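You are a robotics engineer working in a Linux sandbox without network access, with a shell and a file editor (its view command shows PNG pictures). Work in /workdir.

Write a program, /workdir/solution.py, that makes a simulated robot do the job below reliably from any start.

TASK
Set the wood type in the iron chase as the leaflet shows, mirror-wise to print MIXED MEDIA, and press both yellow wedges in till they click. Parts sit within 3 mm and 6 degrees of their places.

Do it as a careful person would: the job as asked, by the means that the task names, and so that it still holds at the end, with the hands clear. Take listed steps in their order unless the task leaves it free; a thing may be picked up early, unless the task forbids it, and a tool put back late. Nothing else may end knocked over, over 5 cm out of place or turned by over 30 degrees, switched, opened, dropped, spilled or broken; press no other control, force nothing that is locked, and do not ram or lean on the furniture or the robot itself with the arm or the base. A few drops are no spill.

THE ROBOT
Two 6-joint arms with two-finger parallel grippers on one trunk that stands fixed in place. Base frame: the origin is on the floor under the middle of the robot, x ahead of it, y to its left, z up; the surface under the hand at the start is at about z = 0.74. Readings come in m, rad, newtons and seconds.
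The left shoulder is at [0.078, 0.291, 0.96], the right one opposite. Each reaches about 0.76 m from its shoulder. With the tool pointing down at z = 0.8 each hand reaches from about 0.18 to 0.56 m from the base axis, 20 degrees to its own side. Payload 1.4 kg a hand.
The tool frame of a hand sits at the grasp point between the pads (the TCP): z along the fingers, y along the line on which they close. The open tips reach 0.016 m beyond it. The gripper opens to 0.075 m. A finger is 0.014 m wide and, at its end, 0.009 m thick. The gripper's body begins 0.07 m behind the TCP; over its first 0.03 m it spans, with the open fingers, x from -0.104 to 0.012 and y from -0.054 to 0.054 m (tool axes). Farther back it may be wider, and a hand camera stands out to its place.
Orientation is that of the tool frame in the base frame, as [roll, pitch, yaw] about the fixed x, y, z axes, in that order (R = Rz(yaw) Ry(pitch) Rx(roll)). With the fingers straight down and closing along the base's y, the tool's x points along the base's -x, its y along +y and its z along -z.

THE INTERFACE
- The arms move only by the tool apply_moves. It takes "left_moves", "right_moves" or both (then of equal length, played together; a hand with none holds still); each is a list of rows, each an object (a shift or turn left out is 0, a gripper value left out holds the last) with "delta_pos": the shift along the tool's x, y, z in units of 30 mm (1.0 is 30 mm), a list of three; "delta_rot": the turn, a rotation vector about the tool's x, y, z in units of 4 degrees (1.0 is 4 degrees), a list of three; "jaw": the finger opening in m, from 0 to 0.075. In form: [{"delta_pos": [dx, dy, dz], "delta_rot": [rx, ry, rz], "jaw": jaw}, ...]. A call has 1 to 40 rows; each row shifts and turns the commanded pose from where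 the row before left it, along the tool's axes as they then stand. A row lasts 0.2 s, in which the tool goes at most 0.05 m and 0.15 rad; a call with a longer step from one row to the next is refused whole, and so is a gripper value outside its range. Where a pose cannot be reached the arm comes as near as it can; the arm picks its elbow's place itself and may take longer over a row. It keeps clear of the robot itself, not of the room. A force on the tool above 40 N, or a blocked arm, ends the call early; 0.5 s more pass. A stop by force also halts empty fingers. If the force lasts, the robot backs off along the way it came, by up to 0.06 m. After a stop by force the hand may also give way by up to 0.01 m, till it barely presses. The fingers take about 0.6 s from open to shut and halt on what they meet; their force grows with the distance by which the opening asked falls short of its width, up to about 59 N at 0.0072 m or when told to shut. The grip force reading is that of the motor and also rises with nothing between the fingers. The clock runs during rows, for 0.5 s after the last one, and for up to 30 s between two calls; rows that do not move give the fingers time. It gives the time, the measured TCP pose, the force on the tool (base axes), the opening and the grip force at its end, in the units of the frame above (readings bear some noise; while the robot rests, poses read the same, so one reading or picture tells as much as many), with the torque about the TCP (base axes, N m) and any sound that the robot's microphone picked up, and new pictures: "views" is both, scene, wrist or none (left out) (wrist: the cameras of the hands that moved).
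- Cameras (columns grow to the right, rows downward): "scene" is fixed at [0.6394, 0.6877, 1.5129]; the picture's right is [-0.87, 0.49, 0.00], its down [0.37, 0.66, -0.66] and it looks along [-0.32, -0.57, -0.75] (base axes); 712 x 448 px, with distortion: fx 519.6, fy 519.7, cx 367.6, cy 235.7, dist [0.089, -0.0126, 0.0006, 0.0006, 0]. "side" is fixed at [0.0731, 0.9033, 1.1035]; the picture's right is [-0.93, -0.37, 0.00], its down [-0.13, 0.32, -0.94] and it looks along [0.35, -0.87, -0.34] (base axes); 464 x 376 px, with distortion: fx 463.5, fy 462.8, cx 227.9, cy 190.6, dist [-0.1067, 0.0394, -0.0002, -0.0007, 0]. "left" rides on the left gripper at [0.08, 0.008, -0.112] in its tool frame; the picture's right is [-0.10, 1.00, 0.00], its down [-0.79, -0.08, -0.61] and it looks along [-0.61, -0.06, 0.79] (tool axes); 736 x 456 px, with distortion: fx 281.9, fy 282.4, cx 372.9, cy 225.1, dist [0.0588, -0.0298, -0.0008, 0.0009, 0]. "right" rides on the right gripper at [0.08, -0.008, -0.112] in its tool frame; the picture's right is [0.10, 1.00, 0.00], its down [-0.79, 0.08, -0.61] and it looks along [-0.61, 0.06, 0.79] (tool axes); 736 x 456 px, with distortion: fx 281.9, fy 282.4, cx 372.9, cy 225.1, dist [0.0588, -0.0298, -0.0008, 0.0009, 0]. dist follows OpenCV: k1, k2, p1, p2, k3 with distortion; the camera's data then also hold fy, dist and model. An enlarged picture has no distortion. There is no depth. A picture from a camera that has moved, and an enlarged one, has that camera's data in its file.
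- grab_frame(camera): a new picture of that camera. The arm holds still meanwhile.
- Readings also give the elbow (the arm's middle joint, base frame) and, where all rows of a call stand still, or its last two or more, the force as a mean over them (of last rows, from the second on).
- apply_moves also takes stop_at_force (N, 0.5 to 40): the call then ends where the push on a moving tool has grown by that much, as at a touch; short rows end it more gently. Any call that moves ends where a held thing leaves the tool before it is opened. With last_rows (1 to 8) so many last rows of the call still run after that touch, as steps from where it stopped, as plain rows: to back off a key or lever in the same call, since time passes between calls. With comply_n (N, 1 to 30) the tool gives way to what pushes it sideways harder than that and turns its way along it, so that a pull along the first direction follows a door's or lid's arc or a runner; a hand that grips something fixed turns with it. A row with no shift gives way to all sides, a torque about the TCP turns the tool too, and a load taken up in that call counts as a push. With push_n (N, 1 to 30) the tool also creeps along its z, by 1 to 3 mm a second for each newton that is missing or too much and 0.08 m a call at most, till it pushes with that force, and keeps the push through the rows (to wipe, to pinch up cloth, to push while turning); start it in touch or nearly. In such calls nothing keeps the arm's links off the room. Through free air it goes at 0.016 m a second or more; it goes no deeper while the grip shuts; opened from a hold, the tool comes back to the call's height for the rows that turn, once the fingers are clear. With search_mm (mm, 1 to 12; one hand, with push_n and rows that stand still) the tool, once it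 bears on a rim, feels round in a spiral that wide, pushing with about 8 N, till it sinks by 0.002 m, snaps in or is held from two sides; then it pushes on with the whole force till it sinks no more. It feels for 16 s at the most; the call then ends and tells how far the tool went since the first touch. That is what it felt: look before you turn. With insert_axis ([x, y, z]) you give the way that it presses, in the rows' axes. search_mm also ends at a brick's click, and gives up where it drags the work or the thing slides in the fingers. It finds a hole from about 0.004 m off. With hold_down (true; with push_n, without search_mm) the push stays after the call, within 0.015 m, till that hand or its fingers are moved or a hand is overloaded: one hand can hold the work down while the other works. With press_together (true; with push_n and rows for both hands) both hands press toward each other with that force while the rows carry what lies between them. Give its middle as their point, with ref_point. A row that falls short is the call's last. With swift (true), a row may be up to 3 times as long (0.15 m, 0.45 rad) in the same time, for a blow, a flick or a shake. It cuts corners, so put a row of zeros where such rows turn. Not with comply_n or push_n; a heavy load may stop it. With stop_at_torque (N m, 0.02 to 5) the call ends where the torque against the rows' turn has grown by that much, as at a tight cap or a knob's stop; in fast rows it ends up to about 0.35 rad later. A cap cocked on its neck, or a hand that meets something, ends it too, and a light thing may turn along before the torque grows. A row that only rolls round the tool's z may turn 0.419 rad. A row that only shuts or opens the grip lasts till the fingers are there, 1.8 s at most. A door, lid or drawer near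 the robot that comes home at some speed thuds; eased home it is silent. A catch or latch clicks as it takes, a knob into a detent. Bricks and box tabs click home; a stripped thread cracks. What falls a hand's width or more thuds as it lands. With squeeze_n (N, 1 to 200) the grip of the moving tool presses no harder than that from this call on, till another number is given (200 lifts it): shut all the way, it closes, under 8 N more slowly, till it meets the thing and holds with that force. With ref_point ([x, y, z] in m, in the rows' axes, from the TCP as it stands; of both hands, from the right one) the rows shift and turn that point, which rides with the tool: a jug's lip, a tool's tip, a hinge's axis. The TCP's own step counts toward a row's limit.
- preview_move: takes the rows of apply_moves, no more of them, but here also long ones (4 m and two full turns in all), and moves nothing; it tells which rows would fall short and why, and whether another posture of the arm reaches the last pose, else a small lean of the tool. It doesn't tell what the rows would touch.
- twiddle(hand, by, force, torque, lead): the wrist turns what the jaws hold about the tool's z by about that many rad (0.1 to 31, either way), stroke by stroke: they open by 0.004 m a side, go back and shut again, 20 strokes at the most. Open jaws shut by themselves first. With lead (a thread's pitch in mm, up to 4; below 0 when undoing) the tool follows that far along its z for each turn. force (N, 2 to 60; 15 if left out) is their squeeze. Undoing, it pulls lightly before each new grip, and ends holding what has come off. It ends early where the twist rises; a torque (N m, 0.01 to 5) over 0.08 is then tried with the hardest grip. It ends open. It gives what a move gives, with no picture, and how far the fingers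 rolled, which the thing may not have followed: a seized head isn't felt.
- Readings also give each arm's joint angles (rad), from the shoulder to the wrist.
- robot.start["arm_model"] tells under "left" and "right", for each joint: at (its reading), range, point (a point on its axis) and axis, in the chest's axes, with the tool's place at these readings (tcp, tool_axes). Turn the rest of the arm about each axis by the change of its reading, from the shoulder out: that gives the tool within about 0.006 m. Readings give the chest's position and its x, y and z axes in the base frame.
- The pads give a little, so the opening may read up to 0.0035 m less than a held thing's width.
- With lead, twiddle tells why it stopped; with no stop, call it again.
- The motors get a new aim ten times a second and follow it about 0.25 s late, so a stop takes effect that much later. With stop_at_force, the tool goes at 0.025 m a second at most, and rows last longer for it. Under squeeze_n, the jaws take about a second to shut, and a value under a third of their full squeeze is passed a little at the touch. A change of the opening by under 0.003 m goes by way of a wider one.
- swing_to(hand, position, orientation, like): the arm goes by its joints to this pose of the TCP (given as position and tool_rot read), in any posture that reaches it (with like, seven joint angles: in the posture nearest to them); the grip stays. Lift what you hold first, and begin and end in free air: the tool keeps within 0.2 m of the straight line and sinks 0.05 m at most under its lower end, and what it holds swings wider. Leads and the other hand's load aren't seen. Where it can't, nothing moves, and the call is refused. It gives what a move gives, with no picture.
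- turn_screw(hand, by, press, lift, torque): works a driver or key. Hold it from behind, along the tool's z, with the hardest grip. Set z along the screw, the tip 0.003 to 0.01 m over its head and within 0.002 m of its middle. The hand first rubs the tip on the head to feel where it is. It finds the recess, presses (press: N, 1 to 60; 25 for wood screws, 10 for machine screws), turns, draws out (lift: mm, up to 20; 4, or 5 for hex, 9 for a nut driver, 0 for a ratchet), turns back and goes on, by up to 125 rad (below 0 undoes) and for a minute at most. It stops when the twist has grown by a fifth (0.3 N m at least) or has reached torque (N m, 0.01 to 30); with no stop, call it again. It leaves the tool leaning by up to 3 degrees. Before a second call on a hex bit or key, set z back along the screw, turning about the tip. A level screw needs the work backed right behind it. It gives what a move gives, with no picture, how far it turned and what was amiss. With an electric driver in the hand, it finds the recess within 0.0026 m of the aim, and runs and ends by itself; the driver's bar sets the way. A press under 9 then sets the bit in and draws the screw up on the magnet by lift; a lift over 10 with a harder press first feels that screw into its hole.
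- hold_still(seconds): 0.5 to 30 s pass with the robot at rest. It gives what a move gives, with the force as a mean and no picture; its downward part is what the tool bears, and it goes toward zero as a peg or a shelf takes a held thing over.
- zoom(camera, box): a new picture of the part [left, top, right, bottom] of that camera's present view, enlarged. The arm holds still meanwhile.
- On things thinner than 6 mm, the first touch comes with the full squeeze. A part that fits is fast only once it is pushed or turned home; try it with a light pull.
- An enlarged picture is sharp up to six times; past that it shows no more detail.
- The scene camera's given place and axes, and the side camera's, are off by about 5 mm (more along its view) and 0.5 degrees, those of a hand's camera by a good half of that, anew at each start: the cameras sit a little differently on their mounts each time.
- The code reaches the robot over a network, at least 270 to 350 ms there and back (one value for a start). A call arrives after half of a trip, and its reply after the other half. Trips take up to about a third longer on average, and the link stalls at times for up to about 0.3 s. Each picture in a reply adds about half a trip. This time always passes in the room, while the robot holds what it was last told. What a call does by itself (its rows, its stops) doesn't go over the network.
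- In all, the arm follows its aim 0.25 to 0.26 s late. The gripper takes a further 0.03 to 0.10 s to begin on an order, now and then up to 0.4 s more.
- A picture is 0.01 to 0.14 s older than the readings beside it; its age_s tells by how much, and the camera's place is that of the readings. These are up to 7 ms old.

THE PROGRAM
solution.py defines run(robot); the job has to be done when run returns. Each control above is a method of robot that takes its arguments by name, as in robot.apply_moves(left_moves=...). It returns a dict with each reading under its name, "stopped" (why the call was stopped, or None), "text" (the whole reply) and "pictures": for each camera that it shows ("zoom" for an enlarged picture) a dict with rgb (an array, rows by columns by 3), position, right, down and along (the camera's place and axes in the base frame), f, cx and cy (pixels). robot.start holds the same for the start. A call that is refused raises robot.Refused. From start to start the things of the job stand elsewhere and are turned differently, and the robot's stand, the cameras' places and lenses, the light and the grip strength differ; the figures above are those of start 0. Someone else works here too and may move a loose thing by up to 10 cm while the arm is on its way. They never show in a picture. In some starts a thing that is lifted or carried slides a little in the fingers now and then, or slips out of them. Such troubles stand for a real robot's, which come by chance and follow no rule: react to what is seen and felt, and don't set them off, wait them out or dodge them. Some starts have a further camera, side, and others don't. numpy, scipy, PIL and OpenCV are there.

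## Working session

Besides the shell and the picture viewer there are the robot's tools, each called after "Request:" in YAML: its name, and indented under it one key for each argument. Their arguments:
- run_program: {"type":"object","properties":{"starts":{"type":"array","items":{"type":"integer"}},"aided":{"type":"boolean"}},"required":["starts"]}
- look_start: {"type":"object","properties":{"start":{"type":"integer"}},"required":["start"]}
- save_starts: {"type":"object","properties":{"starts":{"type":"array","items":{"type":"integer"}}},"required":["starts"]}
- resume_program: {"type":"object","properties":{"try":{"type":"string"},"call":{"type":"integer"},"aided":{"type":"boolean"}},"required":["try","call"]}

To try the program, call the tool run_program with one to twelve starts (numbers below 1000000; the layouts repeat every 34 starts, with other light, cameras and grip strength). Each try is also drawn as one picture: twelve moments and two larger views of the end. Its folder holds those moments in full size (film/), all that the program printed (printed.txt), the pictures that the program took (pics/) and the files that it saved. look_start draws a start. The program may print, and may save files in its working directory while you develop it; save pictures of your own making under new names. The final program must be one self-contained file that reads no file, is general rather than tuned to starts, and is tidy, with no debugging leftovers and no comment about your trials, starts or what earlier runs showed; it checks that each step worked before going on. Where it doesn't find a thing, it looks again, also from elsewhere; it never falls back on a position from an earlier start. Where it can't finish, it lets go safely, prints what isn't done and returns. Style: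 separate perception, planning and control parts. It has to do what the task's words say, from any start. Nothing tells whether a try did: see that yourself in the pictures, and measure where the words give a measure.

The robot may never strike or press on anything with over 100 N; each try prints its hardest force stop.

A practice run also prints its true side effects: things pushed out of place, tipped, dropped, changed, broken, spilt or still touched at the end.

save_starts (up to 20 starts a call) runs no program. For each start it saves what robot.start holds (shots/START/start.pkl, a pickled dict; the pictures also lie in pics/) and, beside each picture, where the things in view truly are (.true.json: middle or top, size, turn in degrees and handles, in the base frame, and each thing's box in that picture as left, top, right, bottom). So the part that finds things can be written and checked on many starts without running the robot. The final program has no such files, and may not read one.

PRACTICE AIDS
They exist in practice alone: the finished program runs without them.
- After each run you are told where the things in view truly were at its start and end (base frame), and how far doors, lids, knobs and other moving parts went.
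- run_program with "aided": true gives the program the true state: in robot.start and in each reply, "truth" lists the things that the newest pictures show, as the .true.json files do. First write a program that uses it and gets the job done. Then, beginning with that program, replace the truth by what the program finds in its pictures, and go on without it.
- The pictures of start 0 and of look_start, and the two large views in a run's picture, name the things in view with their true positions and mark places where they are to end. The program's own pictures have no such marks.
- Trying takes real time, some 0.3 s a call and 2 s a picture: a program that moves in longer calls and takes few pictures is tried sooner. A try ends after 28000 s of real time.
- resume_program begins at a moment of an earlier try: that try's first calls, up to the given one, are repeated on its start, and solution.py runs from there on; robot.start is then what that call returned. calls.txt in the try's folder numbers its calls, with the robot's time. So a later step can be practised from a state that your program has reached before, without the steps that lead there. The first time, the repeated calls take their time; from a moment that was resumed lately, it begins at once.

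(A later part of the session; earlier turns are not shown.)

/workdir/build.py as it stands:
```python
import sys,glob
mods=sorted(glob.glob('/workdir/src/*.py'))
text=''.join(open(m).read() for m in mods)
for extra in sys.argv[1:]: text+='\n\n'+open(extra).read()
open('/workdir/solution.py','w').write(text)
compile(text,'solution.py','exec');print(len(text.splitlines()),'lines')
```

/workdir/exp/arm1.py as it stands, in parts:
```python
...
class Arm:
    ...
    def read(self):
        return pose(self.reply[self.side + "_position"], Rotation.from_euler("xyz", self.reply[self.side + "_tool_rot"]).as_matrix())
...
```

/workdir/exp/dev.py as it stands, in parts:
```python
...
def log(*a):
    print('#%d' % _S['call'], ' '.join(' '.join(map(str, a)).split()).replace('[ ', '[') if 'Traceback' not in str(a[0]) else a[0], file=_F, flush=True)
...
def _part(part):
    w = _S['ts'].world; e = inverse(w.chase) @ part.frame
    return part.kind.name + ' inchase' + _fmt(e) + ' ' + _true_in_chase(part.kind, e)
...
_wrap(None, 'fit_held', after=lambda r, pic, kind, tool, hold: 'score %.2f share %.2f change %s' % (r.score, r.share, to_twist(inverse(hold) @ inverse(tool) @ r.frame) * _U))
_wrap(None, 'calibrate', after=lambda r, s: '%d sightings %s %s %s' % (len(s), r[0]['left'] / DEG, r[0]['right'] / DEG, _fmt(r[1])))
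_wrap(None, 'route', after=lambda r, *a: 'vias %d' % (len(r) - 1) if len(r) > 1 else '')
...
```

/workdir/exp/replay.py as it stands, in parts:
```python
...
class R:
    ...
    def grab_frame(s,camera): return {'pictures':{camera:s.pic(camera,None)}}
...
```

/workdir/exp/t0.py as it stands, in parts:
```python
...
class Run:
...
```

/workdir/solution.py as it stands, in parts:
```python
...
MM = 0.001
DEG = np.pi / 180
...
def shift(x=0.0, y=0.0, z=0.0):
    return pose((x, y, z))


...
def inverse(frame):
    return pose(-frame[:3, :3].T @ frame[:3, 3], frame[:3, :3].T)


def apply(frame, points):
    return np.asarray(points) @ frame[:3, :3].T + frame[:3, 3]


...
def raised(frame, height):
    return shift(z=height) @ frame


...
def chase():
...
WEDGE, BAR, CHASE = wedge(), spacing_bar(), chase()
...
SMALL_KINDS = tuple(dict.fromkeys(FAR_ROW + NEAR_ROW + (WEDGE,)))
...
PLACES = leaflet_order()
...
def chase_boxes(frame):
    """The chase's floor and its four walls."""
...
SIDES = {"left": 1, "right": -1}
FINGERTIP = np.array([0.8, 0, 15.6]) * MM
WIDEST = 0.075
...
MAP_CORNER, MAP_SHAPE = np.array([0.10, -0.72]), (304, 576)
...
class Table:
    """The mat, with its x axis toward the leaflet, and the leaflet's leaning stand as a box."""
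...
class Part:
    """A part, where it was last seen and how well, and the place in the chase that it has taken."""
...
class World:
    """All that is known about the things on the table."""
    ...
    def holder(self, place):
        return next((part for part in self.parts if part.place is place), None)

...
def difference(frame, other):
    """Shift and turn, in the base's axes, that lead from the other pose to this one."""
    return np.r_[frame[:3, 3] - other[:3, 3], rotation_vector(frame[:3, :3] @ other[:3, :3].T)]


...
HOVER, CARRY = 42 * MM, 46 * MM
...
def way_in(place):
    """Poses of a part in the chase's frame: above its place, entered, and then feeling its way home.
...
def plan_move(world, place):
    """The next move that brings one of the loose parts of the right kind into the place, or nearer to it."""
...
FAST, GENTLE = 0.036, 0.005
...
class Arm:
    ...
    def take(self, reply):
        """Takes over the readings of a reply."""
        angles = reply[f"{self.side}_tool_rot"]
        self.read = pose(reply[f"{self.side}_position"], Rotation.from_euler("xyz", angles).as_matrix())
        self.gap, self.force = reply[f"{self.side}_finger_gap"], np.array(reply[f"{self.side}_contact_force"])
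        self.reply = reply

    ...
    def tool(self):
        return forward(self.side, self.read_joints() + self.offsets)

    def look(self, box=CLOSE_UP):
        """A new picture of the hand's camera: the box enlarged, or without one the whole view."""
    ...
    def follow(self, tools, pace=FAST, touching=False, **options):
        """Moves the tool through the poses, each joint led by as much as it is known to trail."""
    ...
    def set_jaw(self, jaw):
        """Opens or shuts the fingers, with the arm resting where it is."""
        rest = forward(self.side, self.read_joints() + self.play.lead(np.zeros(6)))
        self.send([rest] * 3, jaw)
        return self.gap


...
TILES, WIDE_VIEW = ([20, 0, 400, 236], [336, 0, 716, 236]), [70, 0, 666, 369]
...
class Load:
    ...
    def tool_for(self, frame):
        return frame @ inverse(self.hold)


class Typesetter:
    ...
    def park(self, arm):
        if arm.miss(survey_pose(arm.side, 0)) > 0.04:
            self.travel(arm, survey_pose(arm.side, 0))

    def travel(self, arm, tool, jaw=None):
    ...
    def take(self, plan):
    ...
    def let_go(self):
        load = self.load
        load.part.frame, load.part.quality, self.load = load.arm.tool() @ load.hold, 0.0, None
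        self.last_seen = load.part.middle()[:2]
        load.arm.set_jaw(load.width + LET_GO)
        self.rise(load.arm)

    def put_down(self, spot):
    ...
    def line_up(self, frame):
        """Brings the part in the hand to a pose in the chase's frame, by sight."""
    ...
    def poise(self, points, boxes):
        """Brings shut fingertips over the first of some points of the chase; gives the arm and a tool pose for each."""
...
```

```bash
cd /workdir; for f in exp/dry.py exp/replay.py exp/t0.py exp/t_plan.py exp/lg.sh exp/show.py exp/moved.py exp/sub.py exp/lib.py; do echo "### $f"; cat $f; done; ls runs; ls runs/* | head -40
```

```text
### exp/dry.py
# dry run of the control flow: ideal kinematics, perception stubbed by the believed state
exec(open('/workdir/exp/t_plan.py').read().split("if __name__")[0])
class Dry:
    Refused=RuntimeError
    def __init__(s,st):
        s.start=start(st);s.state=dict(s.start);s.rows=0;s.calls=0;s.pics=0
        s.T={d:pose(s.start[d+'_position'],Rotation.from_euler('xyz',s.start[d+'_tool_rot']).as_matrix()) for d in SIDES}
    def apply_moves(s,**k):
        s.calls+=1;s.state['text']='click'
        for d in SIDES:
            for r in k.get(d+'_moves',[]):
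                s.rows+=1;s.T[d]=s.T[d]@from_twist(np.r_[np.array(r['delta_pos'])*.03,np.array(r['delta_rot'])*4*DEG])
                if 'jaw' in r:
                    j=r['jaw'];s.state[d+'_finger_gap']=j+.008 if 0<j<s.state[d+'_finger_gap'] and len(k[d+'_moves'])==3 else j
            s.state[d+'_position']=s.T[d][:3,3];s.state[d+'_tool_rot']=Rotation.from_matrix(s.T[d][:3,:3]).as_euler('xyz')
        return dict(s.state)
def _look(a,box=None): a.robot.pics+=1;return 1
Arm.look=_look
World.review=lambda w,p,parts:list(parts);World.scan=lambda w,p:None;World.track_chase=lambda w,p,h=None:True
World.recognise=lambda w,p,q:True;World.is_seated=lambda w,p:True
def fit_held(p,k,tool,hold): return Fit(tool@hold,1,1)
for st in map(int,sys.argv[1:]):
    R=Dry(st);t=time.time()
    def sv(s):
        s.world=true_world(st)
        for a in s.arms.values(): a.follow([survey_pose(a.side,0)])
        for p in lookouts(s.world.table,s.last_seen):
            if s.look_at(p) is None: print('no view',p*1e3)
    Typesetter.survey=sv;run(R);print(st,'rows',R.rows,'calls',R.calls,'pics',R.pics,'cpu %.0f'%(time.time()-t))
### exp/replay.py
# smoke test: ideal arm, pictures are the nearest recorded ones of an earlier run
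import sys,glob,json,os,runpy,pickle,numpy as np,time
from PIL import Image
from scipy.spatial.transform import Rotation
sys.path.insert(0,'/workdir');import truth
d=glob.glob('/workdir/runs/'+sys.argv[1])[0];st=int(d.split('start')[-1]);limit=int(sys.argv[2])
fs=sorted([g for g in glob.glob(d+'/pics/*.png') if '/000_' not in g],key=lambda g:int(g.split('/')[-1].split('_')[0]))
shots=pickle.load(open(d+'/shots.pkl','rb'))['shots'];recs=[(f,json.load(open(f[:-4]+'.json')),s) for f,s in zip(fs,shots)]
class R:
    Refused=RuntimeError
    def __init__(s):
        s.start=truth.start(st);s.state={k:v for k,v in s.start.items() if k!='pictures'};s.n=0;s.T={}
        for d in('left','right'):
            T=np.eye(4);T[:3,3]=s.start[d+'_position'];T[:3,:3]=Rotation.from_euler('xyz',s.start[d+'_tool_rot']).as_matrix();s.T[d]=T
    def apply_moves(s,**k):
        s.n+=1
        if s.n>limit: print('limit reached, cpu %.0f'%time.process_time());sys.stdout.flush();os._exit(0)
        for d in s.T:
            for r in k.get(d+'_moves',[]):
                D=np.eye(4);D[:3,3]=np.array(r['delta_pos'])*.03;D[:3,:3]=Rotation.from_rotvec(np.radians(4*np.array(r['delta_rot']))).as_matrix();s.T[d]=s.T[d]@D
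                if 'jaw' in r:
                    j=r['jaw'];s.state[d+'_finger_gap']=j+.008 if 0<j<s.state[d+'_finger_gap'] and len(k[d+'_moves'])==3 else j
            s.state[d+'_position']=s.T[d][:3,3];s.state[d+'_tool_rot']=Rotation.from_matrix(s.T[d][:3,:3]).as_euler('xyz')
        return dict(s.state)
    def pic(s,side,cx):
        f,J,_=min((r for r in recs if r[2]['side']==side),key=lambda r:np.linalg.norm(r[2]['tool']-s.T[side])*.1+np.linalg.norm(r[2]['tool'][:3,3]-s.T[side][:3,3])+abs(r[2]['gap']-s.state[side+'_finger_gap'])+(('dist' in r[1])!=(cx is None))+(0 if cx is None else abs(r[1]['cx']-cx)*1e-4))
        return dict(J,rgb=np.array(Image.open(f).convert('RGB')))
    def grab_frame(s,camera): return {'pictures':{camera:s.pic(camera,None)}}
    def zoom(s,camera,box): return {'pictures':{'zoom':s.pic(camera,(373-box[0])*736/(box[2]-box[0]))}}
os.chdir('/tmp');runpy.run_path('/workdir/solution.py')['run'](R());print('replay ended')
### exp/t0.py
import glob,pickle,sys,time
sys.path.insert(0,'/workdir');from truth import things,start
for m in sorted(glob.glob('/workdir/src/*.py')): exec(open(m).read())
exec(open('/workdir/exp/mont.py').read())
np.set_printoptions(precision=1,suppress=True,linewidth=200)
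U=np.r_[[1e3]*3,[1/DEG]*3]
def kind_of(name):
    for k in SMALL_KINDS+(BAR,CHASE):
        if k.name.lower() in name: return k
def true_frame(t):
    k=kind_of(t['name']);h=k.size[2]+(.002 if 'block' in t['name'] else 0)
    return shift(*t['centre'])@turn(Z,t['yaw']*DEG)@shift(z=-h/2)
def true_things(st): return [(kind_of(t['name']),true_frame(t),t) for t in things(st) if kind_of(t['name'])]
def draw(pic,items,s=1,im=None):
    if im is None: im=cv2.resize(np.clip(255*(pic.rgb/255)**.8,0,255).astype(np.uint8),None,fx=s,fy=s,interpolation=cv2.INTER_CUBIC)
    for o,f,*c in items:
        for p in visible_edges(pic,o,f).pixel: cv2.circle(im,tuple((((p+.5)*s-.5)*16).astype(int).tolist()),12,c[0] if c else (0,255,0),-1,cv2.LINE_AA,4)
    return im
def mkpic(data,side,joints,gap,mount,offsets):
    p=Picture(data);T=forward(side,joints+offsets);p.camera=T@mount;p.hide([apply(T,h) for h in hand_hulls(gap)]);return p
def load_rec(st,use=(0,1,3,4)):
    R=pickle.load(open(f'/workdir/runs/011_start{st}/rec.pkl','rb'));s=R['start'];off,F=pickle.load(open('/tmp/cal.pkl','rb'))[st]
    M={side:find_mount(s['pictures'][side],side,s[side+'_finger_gap']).frame for side in SIDES}
    P=[[mkpic(d,v['side'],v['joints'],v['gap'],M[v['side']],off[v['side']]) for d in v['pics']] for v in R['views']]
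    TH=true_things(st);C=[f for k,f,_ in TH if k is CHASE][0];G=F@inverse(C)
    return P,Table([P[i][0] for i in use]),F,[(k,G@f,t) for k,f,t in TH]
import json
from PIL import Image
KINDS={k.name:k for k in SMALL_KINDS+(BAR,)}
class Run:
    def __init__(s,name):
        s.dir=glob.glob(f'/workdir/runs/{name}')[0];D=pickle.load(open(s.dir+'/shots.pkl','rb'));s.shots={d['call']:d for d in D['shots']}
        s.table=Table.__new__(Table);s.table.__dict__.update(D['table'] or {})
    def pic(s,call):
        d=s.shots[call];f=sorted([g for g in glob.glob(f'{s.dir}/pics/*.png') if '/000_' not in g],key=lambda g:int(g.split('/')[-1].split('_')[0]))[list(s.shots).index(call)];J=json.load(open(f[:-4]+'.json'));J['rgb']=np.array(Image.open(f).convert('RGB'))
        p=Picture(J);p.camera=d['camera'];p.hide([apply(d['tool'],h) for h in hand_hulls(d['gap'])]);return p
    def world(s,call):
        d=s.shots[call];W=World(s.table,d['chase']);W.parts=[Part(KINDS[n],f,q,None if pl is None else PLACES[pl]) for n,f,q,pl in d['parts']];return W
def draw_fit(pic,outline,frame,blockers=(),im=None):
    if im is None: im=np.clip(255*(pic.rgb/255)**.8,0,255).astype(np.uint8)
    e=visible_edges(pic,outline,frame,blockers)
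    if len(e.index)<2: return im
    o,s=find_edges(pic,e,1.2);a=np.minimum(s/.6,1)*np.exp(-.5*(o/.8)**2)
    for p,v in zip(e.pixel,a): cv2.circle(im,tuple((p*16).astype(int).tolist()),22,(int(255*min(1,2-2*v)),int(255*min(1,2*v)),0),-1,cv2.LINE_AA,4)
    return im
def blockers_at(R,c):
    d=R.shots[c];W=R.world(c);bl=[q.box(-.7*MM) for q in W.parts if q.place]
    if .01<d['gap']<.041:
        prev=[k for k in R.shots if k<c][-1];q=min(W.loose(),key=lambda q:np.linalg.norm(q.middle()-apply(R.shots[prev]['tool'],FINGERTIP)))
        bl.append(q.kind.box(d['tool']@inverse(R.shots[prev]['tool'])@q.frame,-.7*MM))
    return bl
### exp/t_plan.py
exec(open('/workdir/exp/t0.py').read())
assert len(hand_points(0))==80+FAR_POINTS
def true_world(st):
    TH=true_things(st);C=[f for k,f,_ in TH if k is CHASE][0];pts=np.array([f[:2,3] for k,f,_ in TH])
    T=Table.__new__(Table);T.half=np.array([.158,.39])
    known={0:(.44,.05),3:(.382,0),7:(.49,.10),8:(.39,.10),9:(.39,-.05),14:(.44,0),16:(.49,0)}
    on=[f[:2,3] for k,f,t in TH if t['centre'][2]>.7575]
    c=known.get(st,(max(max(p[0] for p in on)-.14,min(p[0] for p in on)+.14) if st else 0,(pts[:,1].max()+pts[:,1].min())/2))
    T.mat=shift(*c,MAT_TOP);T.stand=(T.mat@shift(.158+.008)@turn(Y,-LEAFLET_SLOPE),np.array([-.02,-.24,-.3]),np.array([.34,.24,0]))
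    W=World(T,C);W.parts=[Part(k,f,1) for k,f,_ in TH if k is not CHASE];return W
def gdesc(g):
    z=g.tool[:3,2];x=g.tool[:3,0];return '%+d'%round(np.degrees(np.arcsin(x[2])*-1))+('' if g.crosswise() else 'w')+('' if g.opening-g.width>.012 else 'n')
if __name__=='__main__':
  for st in map(int,sys.argv[1:]):
    W=true_world(st);out=[];t=time.time();n=0
    for place in PLACES:
        for k in range(4):
            p=plan_move(W,place)
            if p is None:
                part=[q for q in W.parts if q.kind is place.kind and not q.place][0];out.append(f'NONE({place.kind.name} {part.frame[:2,3]*1e3} {heading(part.frame)/DEG:.0f})');part.place=place;part.frame=W.chase@place.frame;break
            n+=1;out.append(('~' if p.spot is not None else '')+place.kind.name.split()[1][0]+p.side[0]+gdesc(p.grip)+(f'[{p.cost:.1f}]' if p.cost>2.5 else ''))
            if p.spot is None: p.part.place=place;p.part.frame=W.chase@place.frame@p.flip;break
            p.part.frame=p.spot
    print(st,n,'%.0fs'%(time.time()-t),' '.join(out),flush=True)
### exp/lg.sh
#!/bin/bash
# lg.sh run from to [exclude-regex]
awk -v a=$2 -v b=$3 '{n=substr($1,2)+0} n>=a && n<=b' runs/$1/log.txt | grep -vE "${4:-^ZZZ}" | sed -E 's/tool\(x.*\) open/open/; s/track_chase/tc/; s/inchase//; s/change //; s/score //; s/share //; s/ -> / /; s/letter //; s/yellow //; s/spacing //; s/measure/ms/; s/-0\.0/0/g; s/\. /  /g; s/ +/ /g' | cut -c1-${W:-170}
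### exp/show.py
exec(open('/workdir/exp/t0.py').read())
R=Run('014_start9');ims=[];cs=(404,408,410,451);R3=Run('014_start3')
def show(p,kind,f,bl=()):
    q=p.project(apply(f,[0,0,.012]));im=np.clip(255*(p.rgb/255)**.8,0,255).astype(np.uint8);r=90;x0,y0=int(q[0]-r),int(q[1]-r);o=crop(im,q[0],q[1],r=r,s=2,grid=1000)
    e=visible_edges(p,kind.outline,f,bl);of,s=find_edges(p,e,1.2);a=np.minimum(s/.6,1)*np.exp(-.5*(of/.8)**2)
    for u,v in zip(e.pixel,a): cv2.circle(o,tuple((((u-(x0,y0))*2+.5)*16).astype(int).tolist()),22,(int(255*min(1,2-2*v)),0,int(255*min(1,2*v))),-1,cv2.LINE_AA,4)
    return o
if __name__=='__main__':
  for c in cs:
    p=R.pic(c);W=R.world(c);d=R.shots[c];prev=[k for k in R.shots if k<c][-1];q=min([q for q in W.loose() if q.kind is WEDGE],key=lambda q:np.linalg.norm(q.middle()-apply(R.shots[prev]['tool'],FINGERTIP)))
    f=q.frame if c==404 else d['tool']@inverse(R.shots[prev]['tool'])@raised(q.frame,0 if c==410 else -.016*0)
    if c in(408,451): f=d['tool']@inverse(raised(R.shots[prev]['tool'],-.016))@q.frame
    fit=refit(p,WEDGE,f,6*MM,stiffness(4,3));print(c,fit.score,to_twist(inverse(f)@fit.frame)*U);ims.append(show(p,WEDGE,fit.frame))
  for r,c,k in((R,167,DIAMOND),(R,212,STAR),(R3,129,DIAMOND),(R3,177,STAR)):
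    p=r.pic(c);W=r.world(c);W.track_chase(p);q=[q for q in W.parts if q.kind is k][0];fit=W.measure(p,q);print(c,fit.score,(inverse(W.chase)@fit.frame)[:3,3]*1e3);ims.append(show(p,k,fit.frame,W.blockers(q)))
  grid(ims,'/workdir/pics/a.png',4)
### exp/moved.py
# when did things move (truth), in the chase's frame
exec(open('/workdir/exp/t0.py').read())
R=Run(sys.argv[1]);lo,hi=map(int,sys.argv[2:4]);seen=[];C=None
for c,d in R.shots.items():
    for t in d['truth']:
        if t['name']=='iron chase': C=shift(*t['centre'])@turn(Z,t['yaw']*DEG)@shift(z=-.008)
    out=[]
    for t in d['truth']:
        if not kind_of(t['name']) or C is None: continue
        k=np.r_[t['centre'],t['yaw']/1500,t['tilt']/1500]
        if not any(n==t['name'] and np.abs(k-q).max()<.0016 for n,q in seen):
            seen.append((t['name'],k));p=apply(inverse(C),t['centre'])*1e3
            out.append('%s(%.0f %.0f %.0f y%.0f t%d)'%(t['name'].split()[1],*p,wrap(t['yaw']*DEG-heading(C))/DEG,t['tilt']))
    if out and lo<=c<=hi: print(c,' '.join(out))
### exp/sub.py
def sub(p,*pairs):
    p='/workdir/'+(p if '/' in p else 'src/'+p);s=open(p).read()
    for a,b in zip(pairs[::2],pairs[1::2]):
        assert s.count(a)==1,(p,a,s.count(a));s=s.replace(a,b)
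    open(p,'w').write(s)
def cut(p,a,b,new):
    p='/workdir/'+(p if '/' in p else 'src/'+p);s=open(p).read();assert s.count(a)==1,(a,s.count(a));i=s.index(a);j=s.index(b,i+1) if b else len(s)
    open(p,'w').write(s[:i]+new+s[j:])
### exp/lib.py
import numpy as np, pickle
from scipy.spatial.transform import Rotation as Rot
def rv(v): return Rot.from_rotvec(v).as_matrix()
def Rz(d): return rv([0,0,np.radians(d)])
def Ry(d): return rv([0,np.radians(d),0])
DOWN=np.diag([-1,1,-1.])
def rows_to(p0,R0,p1,R1,step=0.03,ang=0.1,n=None):
    v=Rot.from_matrix(R0.T@R1).as_rotvec()
    n=n or int(max(1,np.ceil(np.linalg.norm(p1-p0)/step),np.ceil(np.linalg.norm(v)/ang)))
    rows=[];R=R0
    for i in range(n):
        rows.append({"delta_pos":[float(x) for x in R.T@(p1-p0)/n/0.03],"delta_rot":[float(x) for x in v/n/np.radians(4)]})
        R=R@rv(v/n)
    return rows
LOG=[]
class A:
    def __init__(s,robot,side):
        s.robot=robot;s.side=side;s.r=robot.start
        s.p,s.R=s.read()
    def read(s): return np.array(s.r[s.side+'_position']),Rot.from_euler('xyz',s.r[s.side+'_tool_rot']).as_matrix()
    def go(s,p,R=None,jaw=None,tag='',n=None,step=0.03,still=0,**kw):
        p=np.array(p,float);R=s.R if R is None else R
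        rows=rows_to(s.p,s.R,p,R,n=n,step=step)+[{} for _ in range(still)]
        if jaw is not None: rows[0]['jaw']=jaw
        s.r=s.robot.apply_moves(**{s.side+'_moves':rows},**kw)
        s.p,s.R=p,R
        s.log(tag)
        return s.r
    def log(s,tag): LOG.append(dict(tag=tag,side=s.side,p=s.p.copy(),R=s.R.copy(),r=s.r))
    def hold(s,t,tag='hold'):
        s.r=s.robot.hold_still(seconds=t);s.log(tag)
    def pic(s,box=None,tag='pic'):
        z=s.robot.grab_frame(camera=s.side) if box is None else s.robot.zoom(camera=s.side,box=box)
        LOG.append(dict(tag=tag,side=s.side,p=s.p.copy(),R=s.R.copy(),r=s.r,pic=list(z['pictures'].values())[0],truth=z.get('truth')))
def save(): pickle.dump(LOG,open('log.pkl','wb'))
002_start1
003_start0
004_start0
005_start0
006_start0
007_start0
007_start6
008_start0
008_start6
008_start9
009_start0
009_start14
009_start16
009_start18
009_start2
009_start3
009_start7
009_start8
011_start0
011_start14
011_start16
011_start3
011_start7
011_start8
011_start9
012_start0
013_start0
013_start3
013_start9
014_start0
014_start3
014_start9
runs/002_start1:
pics

runs/003_start0:
calls.txt
film
film.png
pics
printed.txt
solution.py

runs/004_start0:
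calls.txt
film
film.png
pics
printed.txt
solution.py

runs/005_start0:
calls.txt
film
film.png
pics
printed.txt
solution.py

runs/006_start0:
calls.txt
film
film.png
log.pkl
pics
printed.txt
solution.py

runs/007_start0:
calls.txt
film
film.png
```

View /workdir/runs/014_start9/film.png

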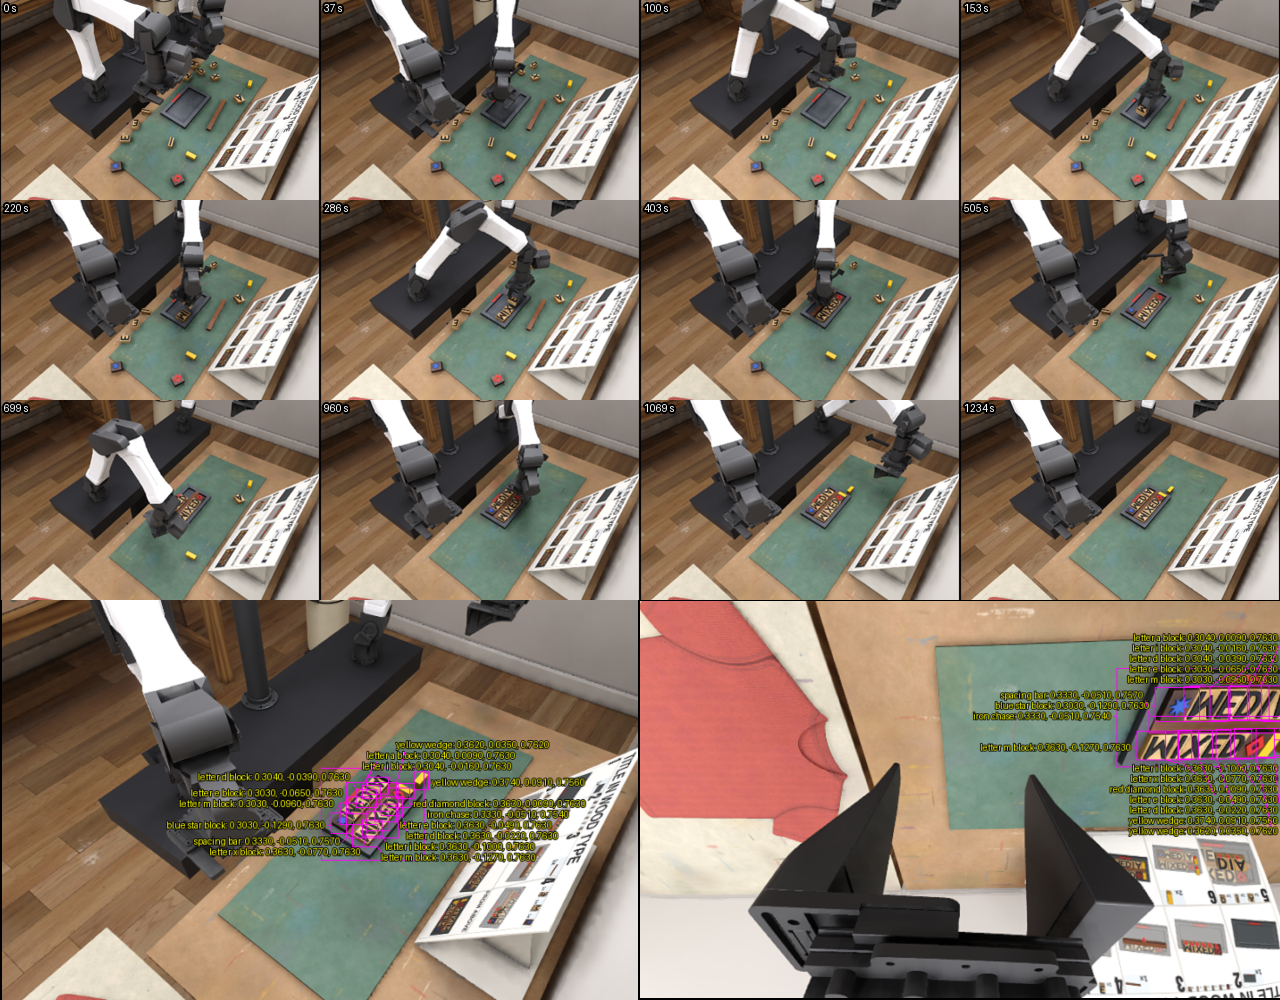

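```bash
cd /workdir; tail -5 runs/014_start9/calls.txt | cut -c1-250; cat runs/014_start9/printed.txt; exp/lg.sh 014_start9 395 470 | head -90; cat shots/0/pics/000_scene.true.json | python3 -c "
import json,sys
d=json.load(sys.stdin)
print(json.dumps(d)[:2500])"
```

```text
594 1225.4 s apply_moves
595 1226.9 s apply_moves
596 1228.4 s apply_moves
597 1230.1 s apply_moves
598 1233.6 s apply_moves
Setback: the letter E does not sit right.
Setback: the letter I does not go in.
Setback: the yellow wedge does not sit right.
Setback: the yellow wedge does not go in.
Setback: the yellow wedge lies otherwise than thought.
Setback: the yellow wedge lies otherwise than thought.
Setback: the fingers have missed the yellow wedge.
Setback: the fingers have missed the yellow wedge.
Not done: the yellow wedge cannot be set.
#395 move l 23 gap 38.6 F [-0.8, 4.6, 4.6]
#396 fit_held 0.80 0.86 [0.7 -0.1 -3 0 -3.4 0.1]
#396 fit_chase 0.83 0.31
#396 tc True [0.8 -0.6 -0.2 -0.2 -0.4 -0 ] A (-60.0 -28.4 6.7 | 0.2 -0.9 y0.6) TRUE(-60.0 -29.0 6.5 | tilt 1 y0)
#396 let_go
#397 move l 3 gap 53.6 F [-1.5, -0.6, 2.3]
#398 move l 4 gap 53.5 F [0.5, 0.1, -2.3]
#399 fit_chase 0.82 0.58
#399 tc True [-2 2.3 0.9 0.6 0.4 0.3]
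#399 ms SET A 0.85 0.93 [-0.7 -0.7 -0.9 -0.3 0.7 -0.2]
#399 ms SET red diamond 0.91 0.92 [0.5 0.2 -0.3 0.1 -0.7 -0.1]
#399 ms SET I 0.97 0.82 [-3.1 -0.3 -0.1 -0.2 -0.4 0.1]
#399 ms SET E 0.90 0.53 [1.4 -0.3 0.3 -0.9 -0.1 0.4]
#399 ms SET E 0.90 0.90 [-0.8 0.3 0.4 0.4 1.2 -0.2]
#399 ms SET M 0.83 0.91 [0.5 0 0.3 -0.5 0.4 -0.1]
#399 ms SET D 0.79 0.83 [0.4 -1 1.7 -1.4 -2.2 0.1]
#399 ms SET D 0.86 0.90 [0.2 0.4 0.5 0.3 -0.8 0.1]
#399 is_seated True h 0.9 A (-60.7 -29.1 5.8 | -0.1 -0.3 y0.4) TRUE(-60.0 -30.0 5.5 | tilt 0 y0) place [-59.1 -27.9]
#399 advance ==== 13 wedge cpu 142
#399 plan_move wedge right cost 0.6 pitch +5 open 54 (488.2 -237.7 740.7 | 0.8 -1.1 y99.3) DIRECT
#399 take wedge
#400 move l 16 gap 53.5 F [1.6, -0.5, -1.1]
#401 move r 14 gap 53.6 F [-6.2, -1.0, 0.8]
#402 ms wedge 0.93 1.00 [-1.8 -0.1 3.4 -0.6 2.2 -0.5]
#402 identify wedge 0.93 1.00 (488.8 -239.5 744.1 | -0.2 1.1 y99.0)
#402 ms wedge 0.93 1.00 [-1.8 -0.1 3.4 -0.6 2.2 -0.5]
#403 move r 4 gap 53.6 F [-2.1, -0.4, 2.6]
#403 settle True [-0.1 0.8 0.2 0 -0.2 -0.1]
#404 ms wedge 0.77 1.00 [-0.7 -0.1 -0.1 -0.4 1.6 -0 ]
#405 move r 5 gap 53.6 F [0.1, 0.3, 1.2]
#405 settle True [0 -1.1 0.1 0.2 0.1 -0.1]
#406 move r 3 gap 36.5 F [-3.1, -0.5, -0.3]
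#407 move r 5 gap 36.5 F [0.0, -0.2, -1.1]
#408 fit_held 0.81 0.79 [-0.4 -0.2 0.6 0.1 -1.7 0.3]
#408 set_in (-83.6 31.1 5.0 | 0.0 0 y0.0)
#409 move r 29 gap 36.5 F [1.7, 1.9, -0.3]
#409 line_up
#410 fit_held 0.79 0.79 [0.4 0 0.3 0 -0.2 -0.2]
#410 fit_chase 0.81 0.26
#410 tc True [-3.1 -2.9 1.7 -0.4 0.5 -0.5] wedge (-83.0 27.4 47.7 | -9.5 -0.9 y0.4) TRUE(-83.0 29.0 47.5 | tilt 9 y1)
#411 move r 3 gap 36.5 F [3.4, 3.6, 0.5]
#412 move r 2 gap 36.5 F [-4.5, -6.1, 0.5]
#412 settle True [-1.7 0.4 -0.6 0 0.1 0.1]
#413 move r 19 gap 36.5 F [4.8, 4.0, 4.3]
#414 fit_held 0.64 0.87 [-18.1 1.9 -8.2 0.6 29.6 -0 ]
#414 fit_chase 0.89 0.18
#414 tc True [-0.4 0.5 -0.4 0.3 0.2 -0.2] wedge (-104.4 32.1 0.4 | 0.2 29.9 y0) TRUE(-86.0 30.0 8.5 | tilt 1 y0)
#414 let_go
#415 move r 3 gap 51.8 F [0.2, 0.4, 0.8]
#416 move r 4 gap 51.8 F [0.1, -1.4, -1.5]
#417 fit_chase 0.84 0.25
#417 tc True [0.2 0.8 0.4 0.2 -0 -0.2]
#417 ms SET A 0.90 0.84 [0.1 -0.6 -0.3 -0.3 0.5 -0.1]
#417 ms SET wedge 0.49 1.00 [3 -2.4 1.3 -0.3 0.1 0.1]
#417 ms SET red diamond 0.78 0.87 [1.2 -0.4 0.4 -0.2 -0.3 0.1]
#417 ms SET I 0.88 0.81 [-1.3 0.7 -1.2 0.5 2.6 0.1]
#417 ms SET D 0.94 0.87 [0.6 0.6 -1.3 0.8 0.9 0.1]
#417 ms SET D 0.78 0.41 [0.7 -0.9 -0.5 -0.5 -1 -0.3]
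#417 !! Setback the wedge does not sit right
#417 advance ==== 13 wedge cpu 149
#417 search
#417 look_at [355.6 59.3]
#418 move r 17 gap 51.8 F [3.5, -0.9, 0.9]
#419 move l 12 gap 74.5 F [-4.8, 3.6, -1.9]
#420 ms wedge 0.80 1.00 [3.5 -2.1 -2.4 1.1 -2.2 -0 ]
#420 ms bar 0.86 0.46 [3.9 -2.2 -0.7 0.5 -0.3 1.5]
#420 look_at [281.9 -41.6]
#421 move l 12 gap 74.5 F [1.4, -0.6, 0.3]
#422 move r 13 gap 74.4 F [-1.5, -2.4, -0.2]
#423 ms bar 0.92 0.37 [-3.6 0 -0.9 -0.4 -0.1 -1.1]
#423 look_at [471.8 -34.6]
#424 move r 6 gap 74.4 F [-7.4, -3.9, -0.7]
#425 look_at [479.2 -234.4]
#426 move r 7 gap 74.4 F [4.2, 0.5, -0.5]
#427 look_at [289.3 -241.4]
#428 move r 7 gap 74.4 F [3.1, 0.0, 1.2]
#429 look_at [296.7 -441.3]
#430 move r 7 gap 74.4 F [-2.2, 1.3, -1.7]
#431 look_at [486.5 -434.3]
#432 move r 7 gap 74.4 F [0.5, -0.1, -0.6]
#433 look_at [464.4 165.3]
#434 move r 8 gap 74.4 F [2.7, 0.0, 1.3]
#435 move l 11 gap 74.5 F [-1.7, 1.4, 0.2]
#436 ms wedge 0.98 1.00 [-0.7 -3 -0.4 -0.1 -0 -0.3]
#436 look_at [274.6 158.3]
#437 move l 7 gap 74.5 F [2.3, 0.4, 0.9]
#438 look_at [267.2 358.2]
#439 move l 7 gap 74.5 F [3.2, -1.0, -0.4]
#440 look_at [457.1 365.2]
#441 move l 7 gap 74.5 F [-6.0, 0.1, -1.3]
{"time_s": 0.0, "things": [{"name": "iron chase", "centre": [0.386, 0.06, 0.754], "size": [0.22, 0.131, 0.016], "yaw": -84.0, "tilt": 0, "foot_top_z": [0.746, 0.762], "box": [262, 184, 380, 287]}, {"name": "letter m block", "centre": [0.368, 0.458, 0.755], "size": [0.036, 0.04, 0.023], "yaw": -37.0, "tilt": 8, "foot_top_z": [0.74, 0.771], "box": [433, 382, 460, 415]}, {"name": "letter i block", "centre": [0.256, -0.009, 0.752], "size": [0.017, 0.04, 0.023], "yaw": 72.0, "tilt": 0, "foot_top_z": [0.74, 0.763], "box": [350, 181, 370, 196]}, {"name": "letter x block", "centre": [0.349, 0.359, 0.758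], "size": [0.03, 0.04, 0.023], "yaw": -149.0, "tilt": 0, "foot_top_z": [0.746, 0.769], "box": [405, 326, 436, 357]}, {"name": "letter e block", "centre": [0.34, -0.17, 0.758], "size": [0.025, 0.04, 0.023], "yaw": -106.0, "tilt": 0, "foot_top_z": [0.746, 0.769], "box": [281, 148, 302, 164]}, {"name": "letter d block", "centre": [0.267, 0.359, 0.755], "size": [0.028, 0.04, 0.023], "yaw": 93.0, "tilt": 11, "foot_top_z": [0.74, 0.77], "box": [446, 307, 476, 334]}, {"name": "red diamond block", "centre": [0.326, -0.253, 0.758], "size": [0.034, 0.04, 0.023], "yaw": 75.0, "tilt": 0, "foot_top_z": [0.746, 0.769], "box": [272, 124, 293, 143]}, {"name": "blue star block", "centre": [0.4, -0.32, 0.758], "size": [0.031, 0.04, 0.023], "yaw": 39.0, "tilt": 0, "foot_top_z": [0.746, 0.769], "box": [230, 119, 253, 137]}, {"name": "letter m block", "centre": [0.276, 0.228, 0.757], "size": [0.036, 0.04, 0.023], "yaw": -39.0, "tilt": 12, "foot_top_z": [0.74, 0.773], "box": [402, 255, 425, 282]}, {"name": "letter e block", "centre": [0.533, -0.123, 0.758], "size": [0.025, 0.04, 0.023], "yaw": -31.0, "tilt": 0, "foot_top_z": [0.746, 0.769], "box": [205, 189, 224, 210]}, {"name": "letter d block", "centre": [0.554, 0.283, 0.758], "size": [0.028, 0.04, 0.023], "yaw": -19.0, "tilt": 0, "foot_top_z": [0.746, 0.769], "box": [275, 346, 297, 378]}, {"name": "letter i block", "centre": [0.468, -0.251, 0.758], "size": [0.017, 0.04, 0.023], "yaw": -148.0, "tilt": 0, "foot_top_z": [0.746, 0.769], "box": [213, 146, 233, 162]}, {"name": "letter a block", "centre": [0.48, 0.419, 0.758], "size": [0.033, 0.04, 0.023], "yaw": -44.0, "tilt": 0, "foot_top_z": [0.746, 0.769], "box": [355, 394, 383, 430]}, {"name": "spacing bar", "centre": [0.54, -0.001, 0.752], "size": [0.186, 0.018, 0.013], "yaw": -61.0, "tilt":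 0, "foot_top_z": [0.746, 0.759], "box": [192, 218, 275, 267]}, {"name": "yellow wedge", "centr
```

```bash
cd /workdir; head -12 runs/014_start9/calls.txt; python3 - <<'E'
import pickle,glob
D=pickle.load(open('runs/014_start9/shots.pkl','rb'))['shots']
fs=sorted([g for g in glob.glob('runs/014_start9/pics/*.png') if '/000_' not in g],key=lambda g:int(g.split('/')[-1].split('_')[0]))
for d,f in zip(D,fs):
    if 396<=d['call']<=420: print(d['call'],f,d['side'])
E
grep -n "" runs/014_start9/calls.txt | sed -n '408,440p'; python3 -c "
import json
d=json.load(open('shots/0/pics/000_scene.true.json'))
print([ (k,v) for k,v in d.items() if k!='things']); print(d['things'][-3:])"
```

```text
1 3.4 s apply_moves
2 5.6 s apply_moves
3 6.9 s apply_moves
4 7.2 s grab_frame
5 7.9 s zoom
6 8.5 s zoom
7 12.3 s apply_moves
8 12.8 s grab_frame
9 13.5 s zoom
10 14.1 s zoom
11 18.1 s apply_moves
12 19.5 s apply_moves
396 runs/014_start9/pics/441_zoom.png left
399 runs/014_start9/pics/444_zoom.png left
402 runs/014_start9/pics/447_zoom.png right
404 runs/014_start9/pics/449_zoom.png right
408 runs/014_start9/pics/454_zoom.png right
410 runs/014_start9/pics/456_zoom.png right
414 runs/014_start9/pics/460_zoom.png right
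417 runs/014_start9/pics/463_zoom.png right
420 runs/014_start9/pics/466_zoom.png left
408:408 864.1 s zoom
409:409 871.8 s apply_moves
410:410 872.1 s zoom
411:411 874.4 s apply_moves
412:412 875.7 s apply_moves
413:413 880.6 s apply_moves
414:414 881.0 s zoom
415:415 883.8 s apply_moves
416:416 885.5 s apply_moves
417:417 886.0 s zoom
418:418 892.0 s apply_moves
419:419 895.6 s apply_moves
420:420 895.9 s zoom
421:421 900.5 s apply_moves
422:422 904.5 s apply_moves
423:423 904.9 s zoom
424:424 907.9 s apply_moves
425:425 908.3 s zoom
426:426 911.3 s apply_moves
427:427 911.7 s zoom
428:428 914.6 s apply_moves
429:429 915.0 s zoom
430:430 917.8 s apply_moves
431:431 918.2 s zoom
432:432 921.3 s apply_moves
433:433 921.7 s zoom
434:434 924.7 s apply_moves
435:435 928.1 s apply_moves
436:436 928.6 s zoom
437:437 931.9 s apply_moves
438:438 932.4 s zoom
439:439 935.4 s apply_moves
440:440 935.8 s zoom
[('time_s', 0.0)]
[{'name': 'spacing bar', 'centre': [0.54, -0.001, 0.752], 'size': [0.186, 0.018, 0.013], 'yaw': -61.0, 'tilt': 0, 'foot_top_z': [0.746, 0.759], 'box': [192, 218, 275, 267]}, {'name': 'yellow wedge', 'centre': [0.557, 0.207, 0.756], 'size': [0.016, 0.038, 0.021], 'yaw': 40.0, 'tilt': 0, 'foot_top_z': [0.746, 0.767], 'box': [253, 316, 279, 336]}, {'name': 'yellow wedge', 'centre': [0.516, -0.241, 0.756], 'size': [0.016, 0.038, 0.021], 'yaw': 146.0, 'tilt': 0, 'foot_top_z': [0.746, 0.767], 'box': [196, 154, 210, 173]}]
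```

View /workdir/start0/pics/000_scene.png

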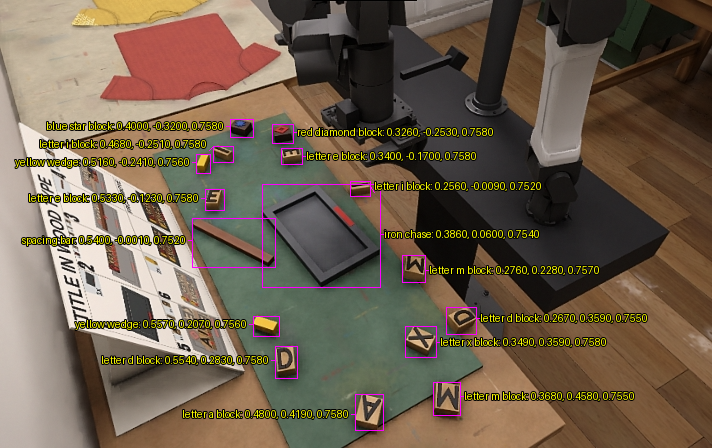

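```bash
cd /workdir; export OMP_NUM_THREADS=1 OPENBLAS_NUM_THREADS=1; grep calibrate runs/014_start9/log.txt; cat > exp/mk_press.py <<'E'
exec(open('/workdir/exp/t0.py').read())
import base64,re
R=Run('014_start9');d=R.shots[417]
l=[x for x in open(R.dir+'/log.txt') if 'calibrate' in x][-1];o=[np.array(x.split(),float)*DEG for x in re.findall(r'\[([^\]]*)\]',l)]
T={k:v for k,v in R.table.__dict__.items()};T['region']=np.packbits(T['region'])
blob=base64.b64encode(__import__('zlib').compress(pickle.dumps(dict(d=dict(chase=d['chase'],parts=d['parts']),table=T,off=o)))).decode()
open('/workdir/exp/x_press.py','w').write('''
import base64,zlib
_B=pickle.loads(zlib.decompress(base64.b64decode(%r)))
def _o_run(robot):
    robot.start=dict(robot.start,pictures={s:robot.grab_frame(camera=s)['pictures'][s] for s in SIDES})
    t=Typesetter(robot);T=Table.__new__(Table);T.__dict__.update(_B['table']);T.region=np.unpackbits(T.region).reshape(MAP_SHAPE)>0
    K={k.name:k for k in SMALL_KINDS+(BAR,)}
    w=t.world=World(T,_B['d']['chase']);w.parts=[Part(K[n],f,q,None if pl is None else PLACES[pl]) for n,f,q,pl in _B['d']['parts']]
    for a,o in zip(t.arms.values(),_B['off']): a.offsets=o
    wedge=w.holder(PLACES[13]);wedge.frame=w.chase@shift(-.086,.030,.0055)
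    def press(wedge):
        top=apply(inverse(w.chase)@wedge.frame,WEDGE.size*Z)
        arm,(touch,)=t.poise([top],chase_boxes(w.chase))
        for depth in (-6,0,4,8,12,16,22,28,35,42,50,60,70,80):
            arm.follow([raised(touch,-depth*MM)],GENTLE,touching=True)
            log('depth',depth,'tip',apply(inverse(w.chase)@arm.tool(),FINGERTIP)*1e3,'rot',difference(arm.tool(),touch)[3:]/DEG,{k:v for k,v in arm.reply.items() if not k.startswith(('left_','right_','chest','truth','text','pictures'))})
            if depth in(0,16,35): arm.look();log(_part(wedge))
            if 'click' in arm.reply['text'] or arm.reply['stopped']: print(arm.reply['text'][:1500]);break
        arm.follow([raised(touch,HOVER)],3*GENTLE,touching=True);arm.set_jaw(WIDEST);arm.look(WIDE_VIEW);log(_part(wedge))
    press(wedge)
    plan=plan_move(w,PLACES[14]);t.take(plan)
    if plan.spot is not None: t.put_down(plan.spot);plan=plan_move(w,PLACES[14]);t.take(plan)
    load=t.load;above,*inside=[f@plan.flip for f in way_in(PLACES[14])]
    t.travel(load.arm,raised(load.tool_for(w.chase@above),12*MM));t.line_up(above)
    load.arm.follow([load.tool_for(w.chase@f) for f in inside],GENTLE,touching=True);load.arm.look();log(_part(load.part))
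    t.let_go();wedge=load.part;wedge.place=PLACES[14];wedge.frame=w.chase@shift(-.086,-.029,.0055);load.arm.look();log(_part(wedge))
    press(wedge)
    for a in t.arms.values(): t.park(a)
'''%blob)
E
python3 exp/mk_press.py && python3 build.py exp/dev.py exp/x_press.py; python3 -m pyflakes solution.py 2>/dev/null | head
```

```text
#20 calibrate -> 4 sightings [2.4 0.2 0.5 4. -0.2 -0.3] [1.6 -0.9 0. -0.6 0. 3.3] (325.1 -42.7 745.8 | 0.0 -0.0 y-87.9)
#25 calibrate -> 10 sightings [2.4 0.9 0.3 4.1 0.2 -0.1] [1.9 -0.6 0.6 -1.3 -0.3 2.9] (325.5 -42.0 744.1 | 0.0 -0.0 y-87.8)
1946 lines
```

Request:
resume_program:
  try: "014_start9"
  call: 462
  aided: true

```text
start 9: the program ran to its end; ended at 1036 s after 33 calls; force stops 0; side effects: none; picture: runs/015_start9/film.png
truly, at the start (base frame, m): iron chase middle [0.332, -0.05, 0.754], turned -90.0 degrees; letter m block middle [0.212, 0.201, 0.755], turned 93.0 degrees; letter i block middle [0.393, -0.251, 0.758], turned 22.0 degrees; letter x block middle [0.35, 0.18, 0.758], turned -33.0 degrees; letter e block middle [0.222, -0.269, 0.756], turned 33.0 degrees; letter d block middle [0.299, 0.254, 0.758], turned 4.0 degrees; red diamond block middle [0.499, -0.356, 0.758], turned -27.0 degrees; blue star block middle [0.29, -0.453, 0.756], turned -43.0 degrees; letter m block middle [0.234, 0.101, 0.758], turned -178.0 degrees; letter e block middle [0.236, -0.349, 0.758], turned -52.0 degrees; letter d block middle [0.27, 0.171, 0.758], turned -105.0 degrees; letter i block middle [0.209, -0.188, 0.752], turned -67.0 degrees; letter a block middle [0.506, 0.12, 0.758], turned -122.0 degrees; spacing bar middle [0.467, -0.013, 0.752], turned -83.0 degrees; yellow wedge middle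 [0.504, 0.238, 0.756], turned -167.0 degrees; yellow wedge middle [0.487, -0.251, 0.756], turned 97.0 degrees
truly, at the end (base frame, m): iron chase middle [0.333, -0.051, 0.754], turned -90.0 degrees; letter m block middle [0.304, -0.096, 0.763], turned -90.0 degrees; letter i block middle [0.363, -0.1, 0.763], turned 90.0 degrees; letter x block middle [0.363, -0.077, 0.763], turned -90.0 degrees; letter e block middle [0.304, -0.065, 0.763], turned -90.0 degrees; letter d block middle [0.304, -0.039, 0.763], turned -90.0 degrees; red diamond block middle [0.363, 0.009, 0.763], turned 90.0 degrees; blue star block middle [0.304, -0.129, 0.763], turned 90.0 degrees; letter m block middle [0.363, -0.127, 0.763], turned -90.0 degrees; letter e block middle [0.363, -0.049, 0.763], turned -90.0 degrees; letter d block middle [0.363, -0.022, 0.763], turned -90.0 degrees; letter i block middle [0.304, -0.013, 0.763], turned -90.0 degrees; letter a block middle [0.304, 0.03, 0.767], turned 156.0 degrees; spacing bar middle [0.333, -0.051, 0.757], turned -90.0 degrees; yellow wedge middle [0.336, 0.098, 0.756], turned 88.0 degrees; yellow wedge middle [0.363, 0.035, 0.762], turned -90.0 degrees
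time_s: 1026.2
left_position: [0.3577, 0.0127, 0.8033]
left_tool_rot: [3.087, 0.037, 1.574]
left_contact_force: [-0.8, -0.8, 4.4]
left_torque: [0.08, 0.0, -0.06]
left_finger_gap: 0.0368
left_gripper_force: 42.7
left_joint angles: [0.845, 0.759, 0.0, 1.489, 0.831, 1.587, -0.723]
left_elbow: [0.1937, 0.1481, 1.1511]
right_position: [0.2652, -0.4041, 0.9921]
right_tool_rot: [3.133, -0.017, 2.969]
right_contact_force: [-0.4, 0.6, 0.2]
right_torque: [-0.02, 0.01, -0.03]
right_finger_gap: 0.0747
right_gripper_force: 0.0
right_joint angles: [-0.426, 0.019, 0.0, 1.763, 1.379, 1.566, -0.253]
right_elbow: [0.084, -0.3073, 1.2205]
left joints allow a turn about the tool's z of: [1.222, -2.793]
chest position: [-0.0003, -0.0, 0.96]
chest axes: [[1.0, 0.0, 0.0001], [0.0, 1.0, 0.0], [-0.0001, 0.0, 1.0]]
stops so far: 1
stopped in row 19 (left hand): the arm was blocked; the commanded pose is now the measured one
CRASH le "solution.py", line 1646, in take
    if self.confirm(arm, part, afresh=True) > 14 * MM:
       ~~~~~~~~~~~~^^^^^^^^^^^^^^^^^^^^^^^^
  File "solution.py", line 1619, in confirm
    raise Setback(f"the {part.kind.name} is not where it was")
<run_path>.Setback: the yellow wedge is not where it was
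```

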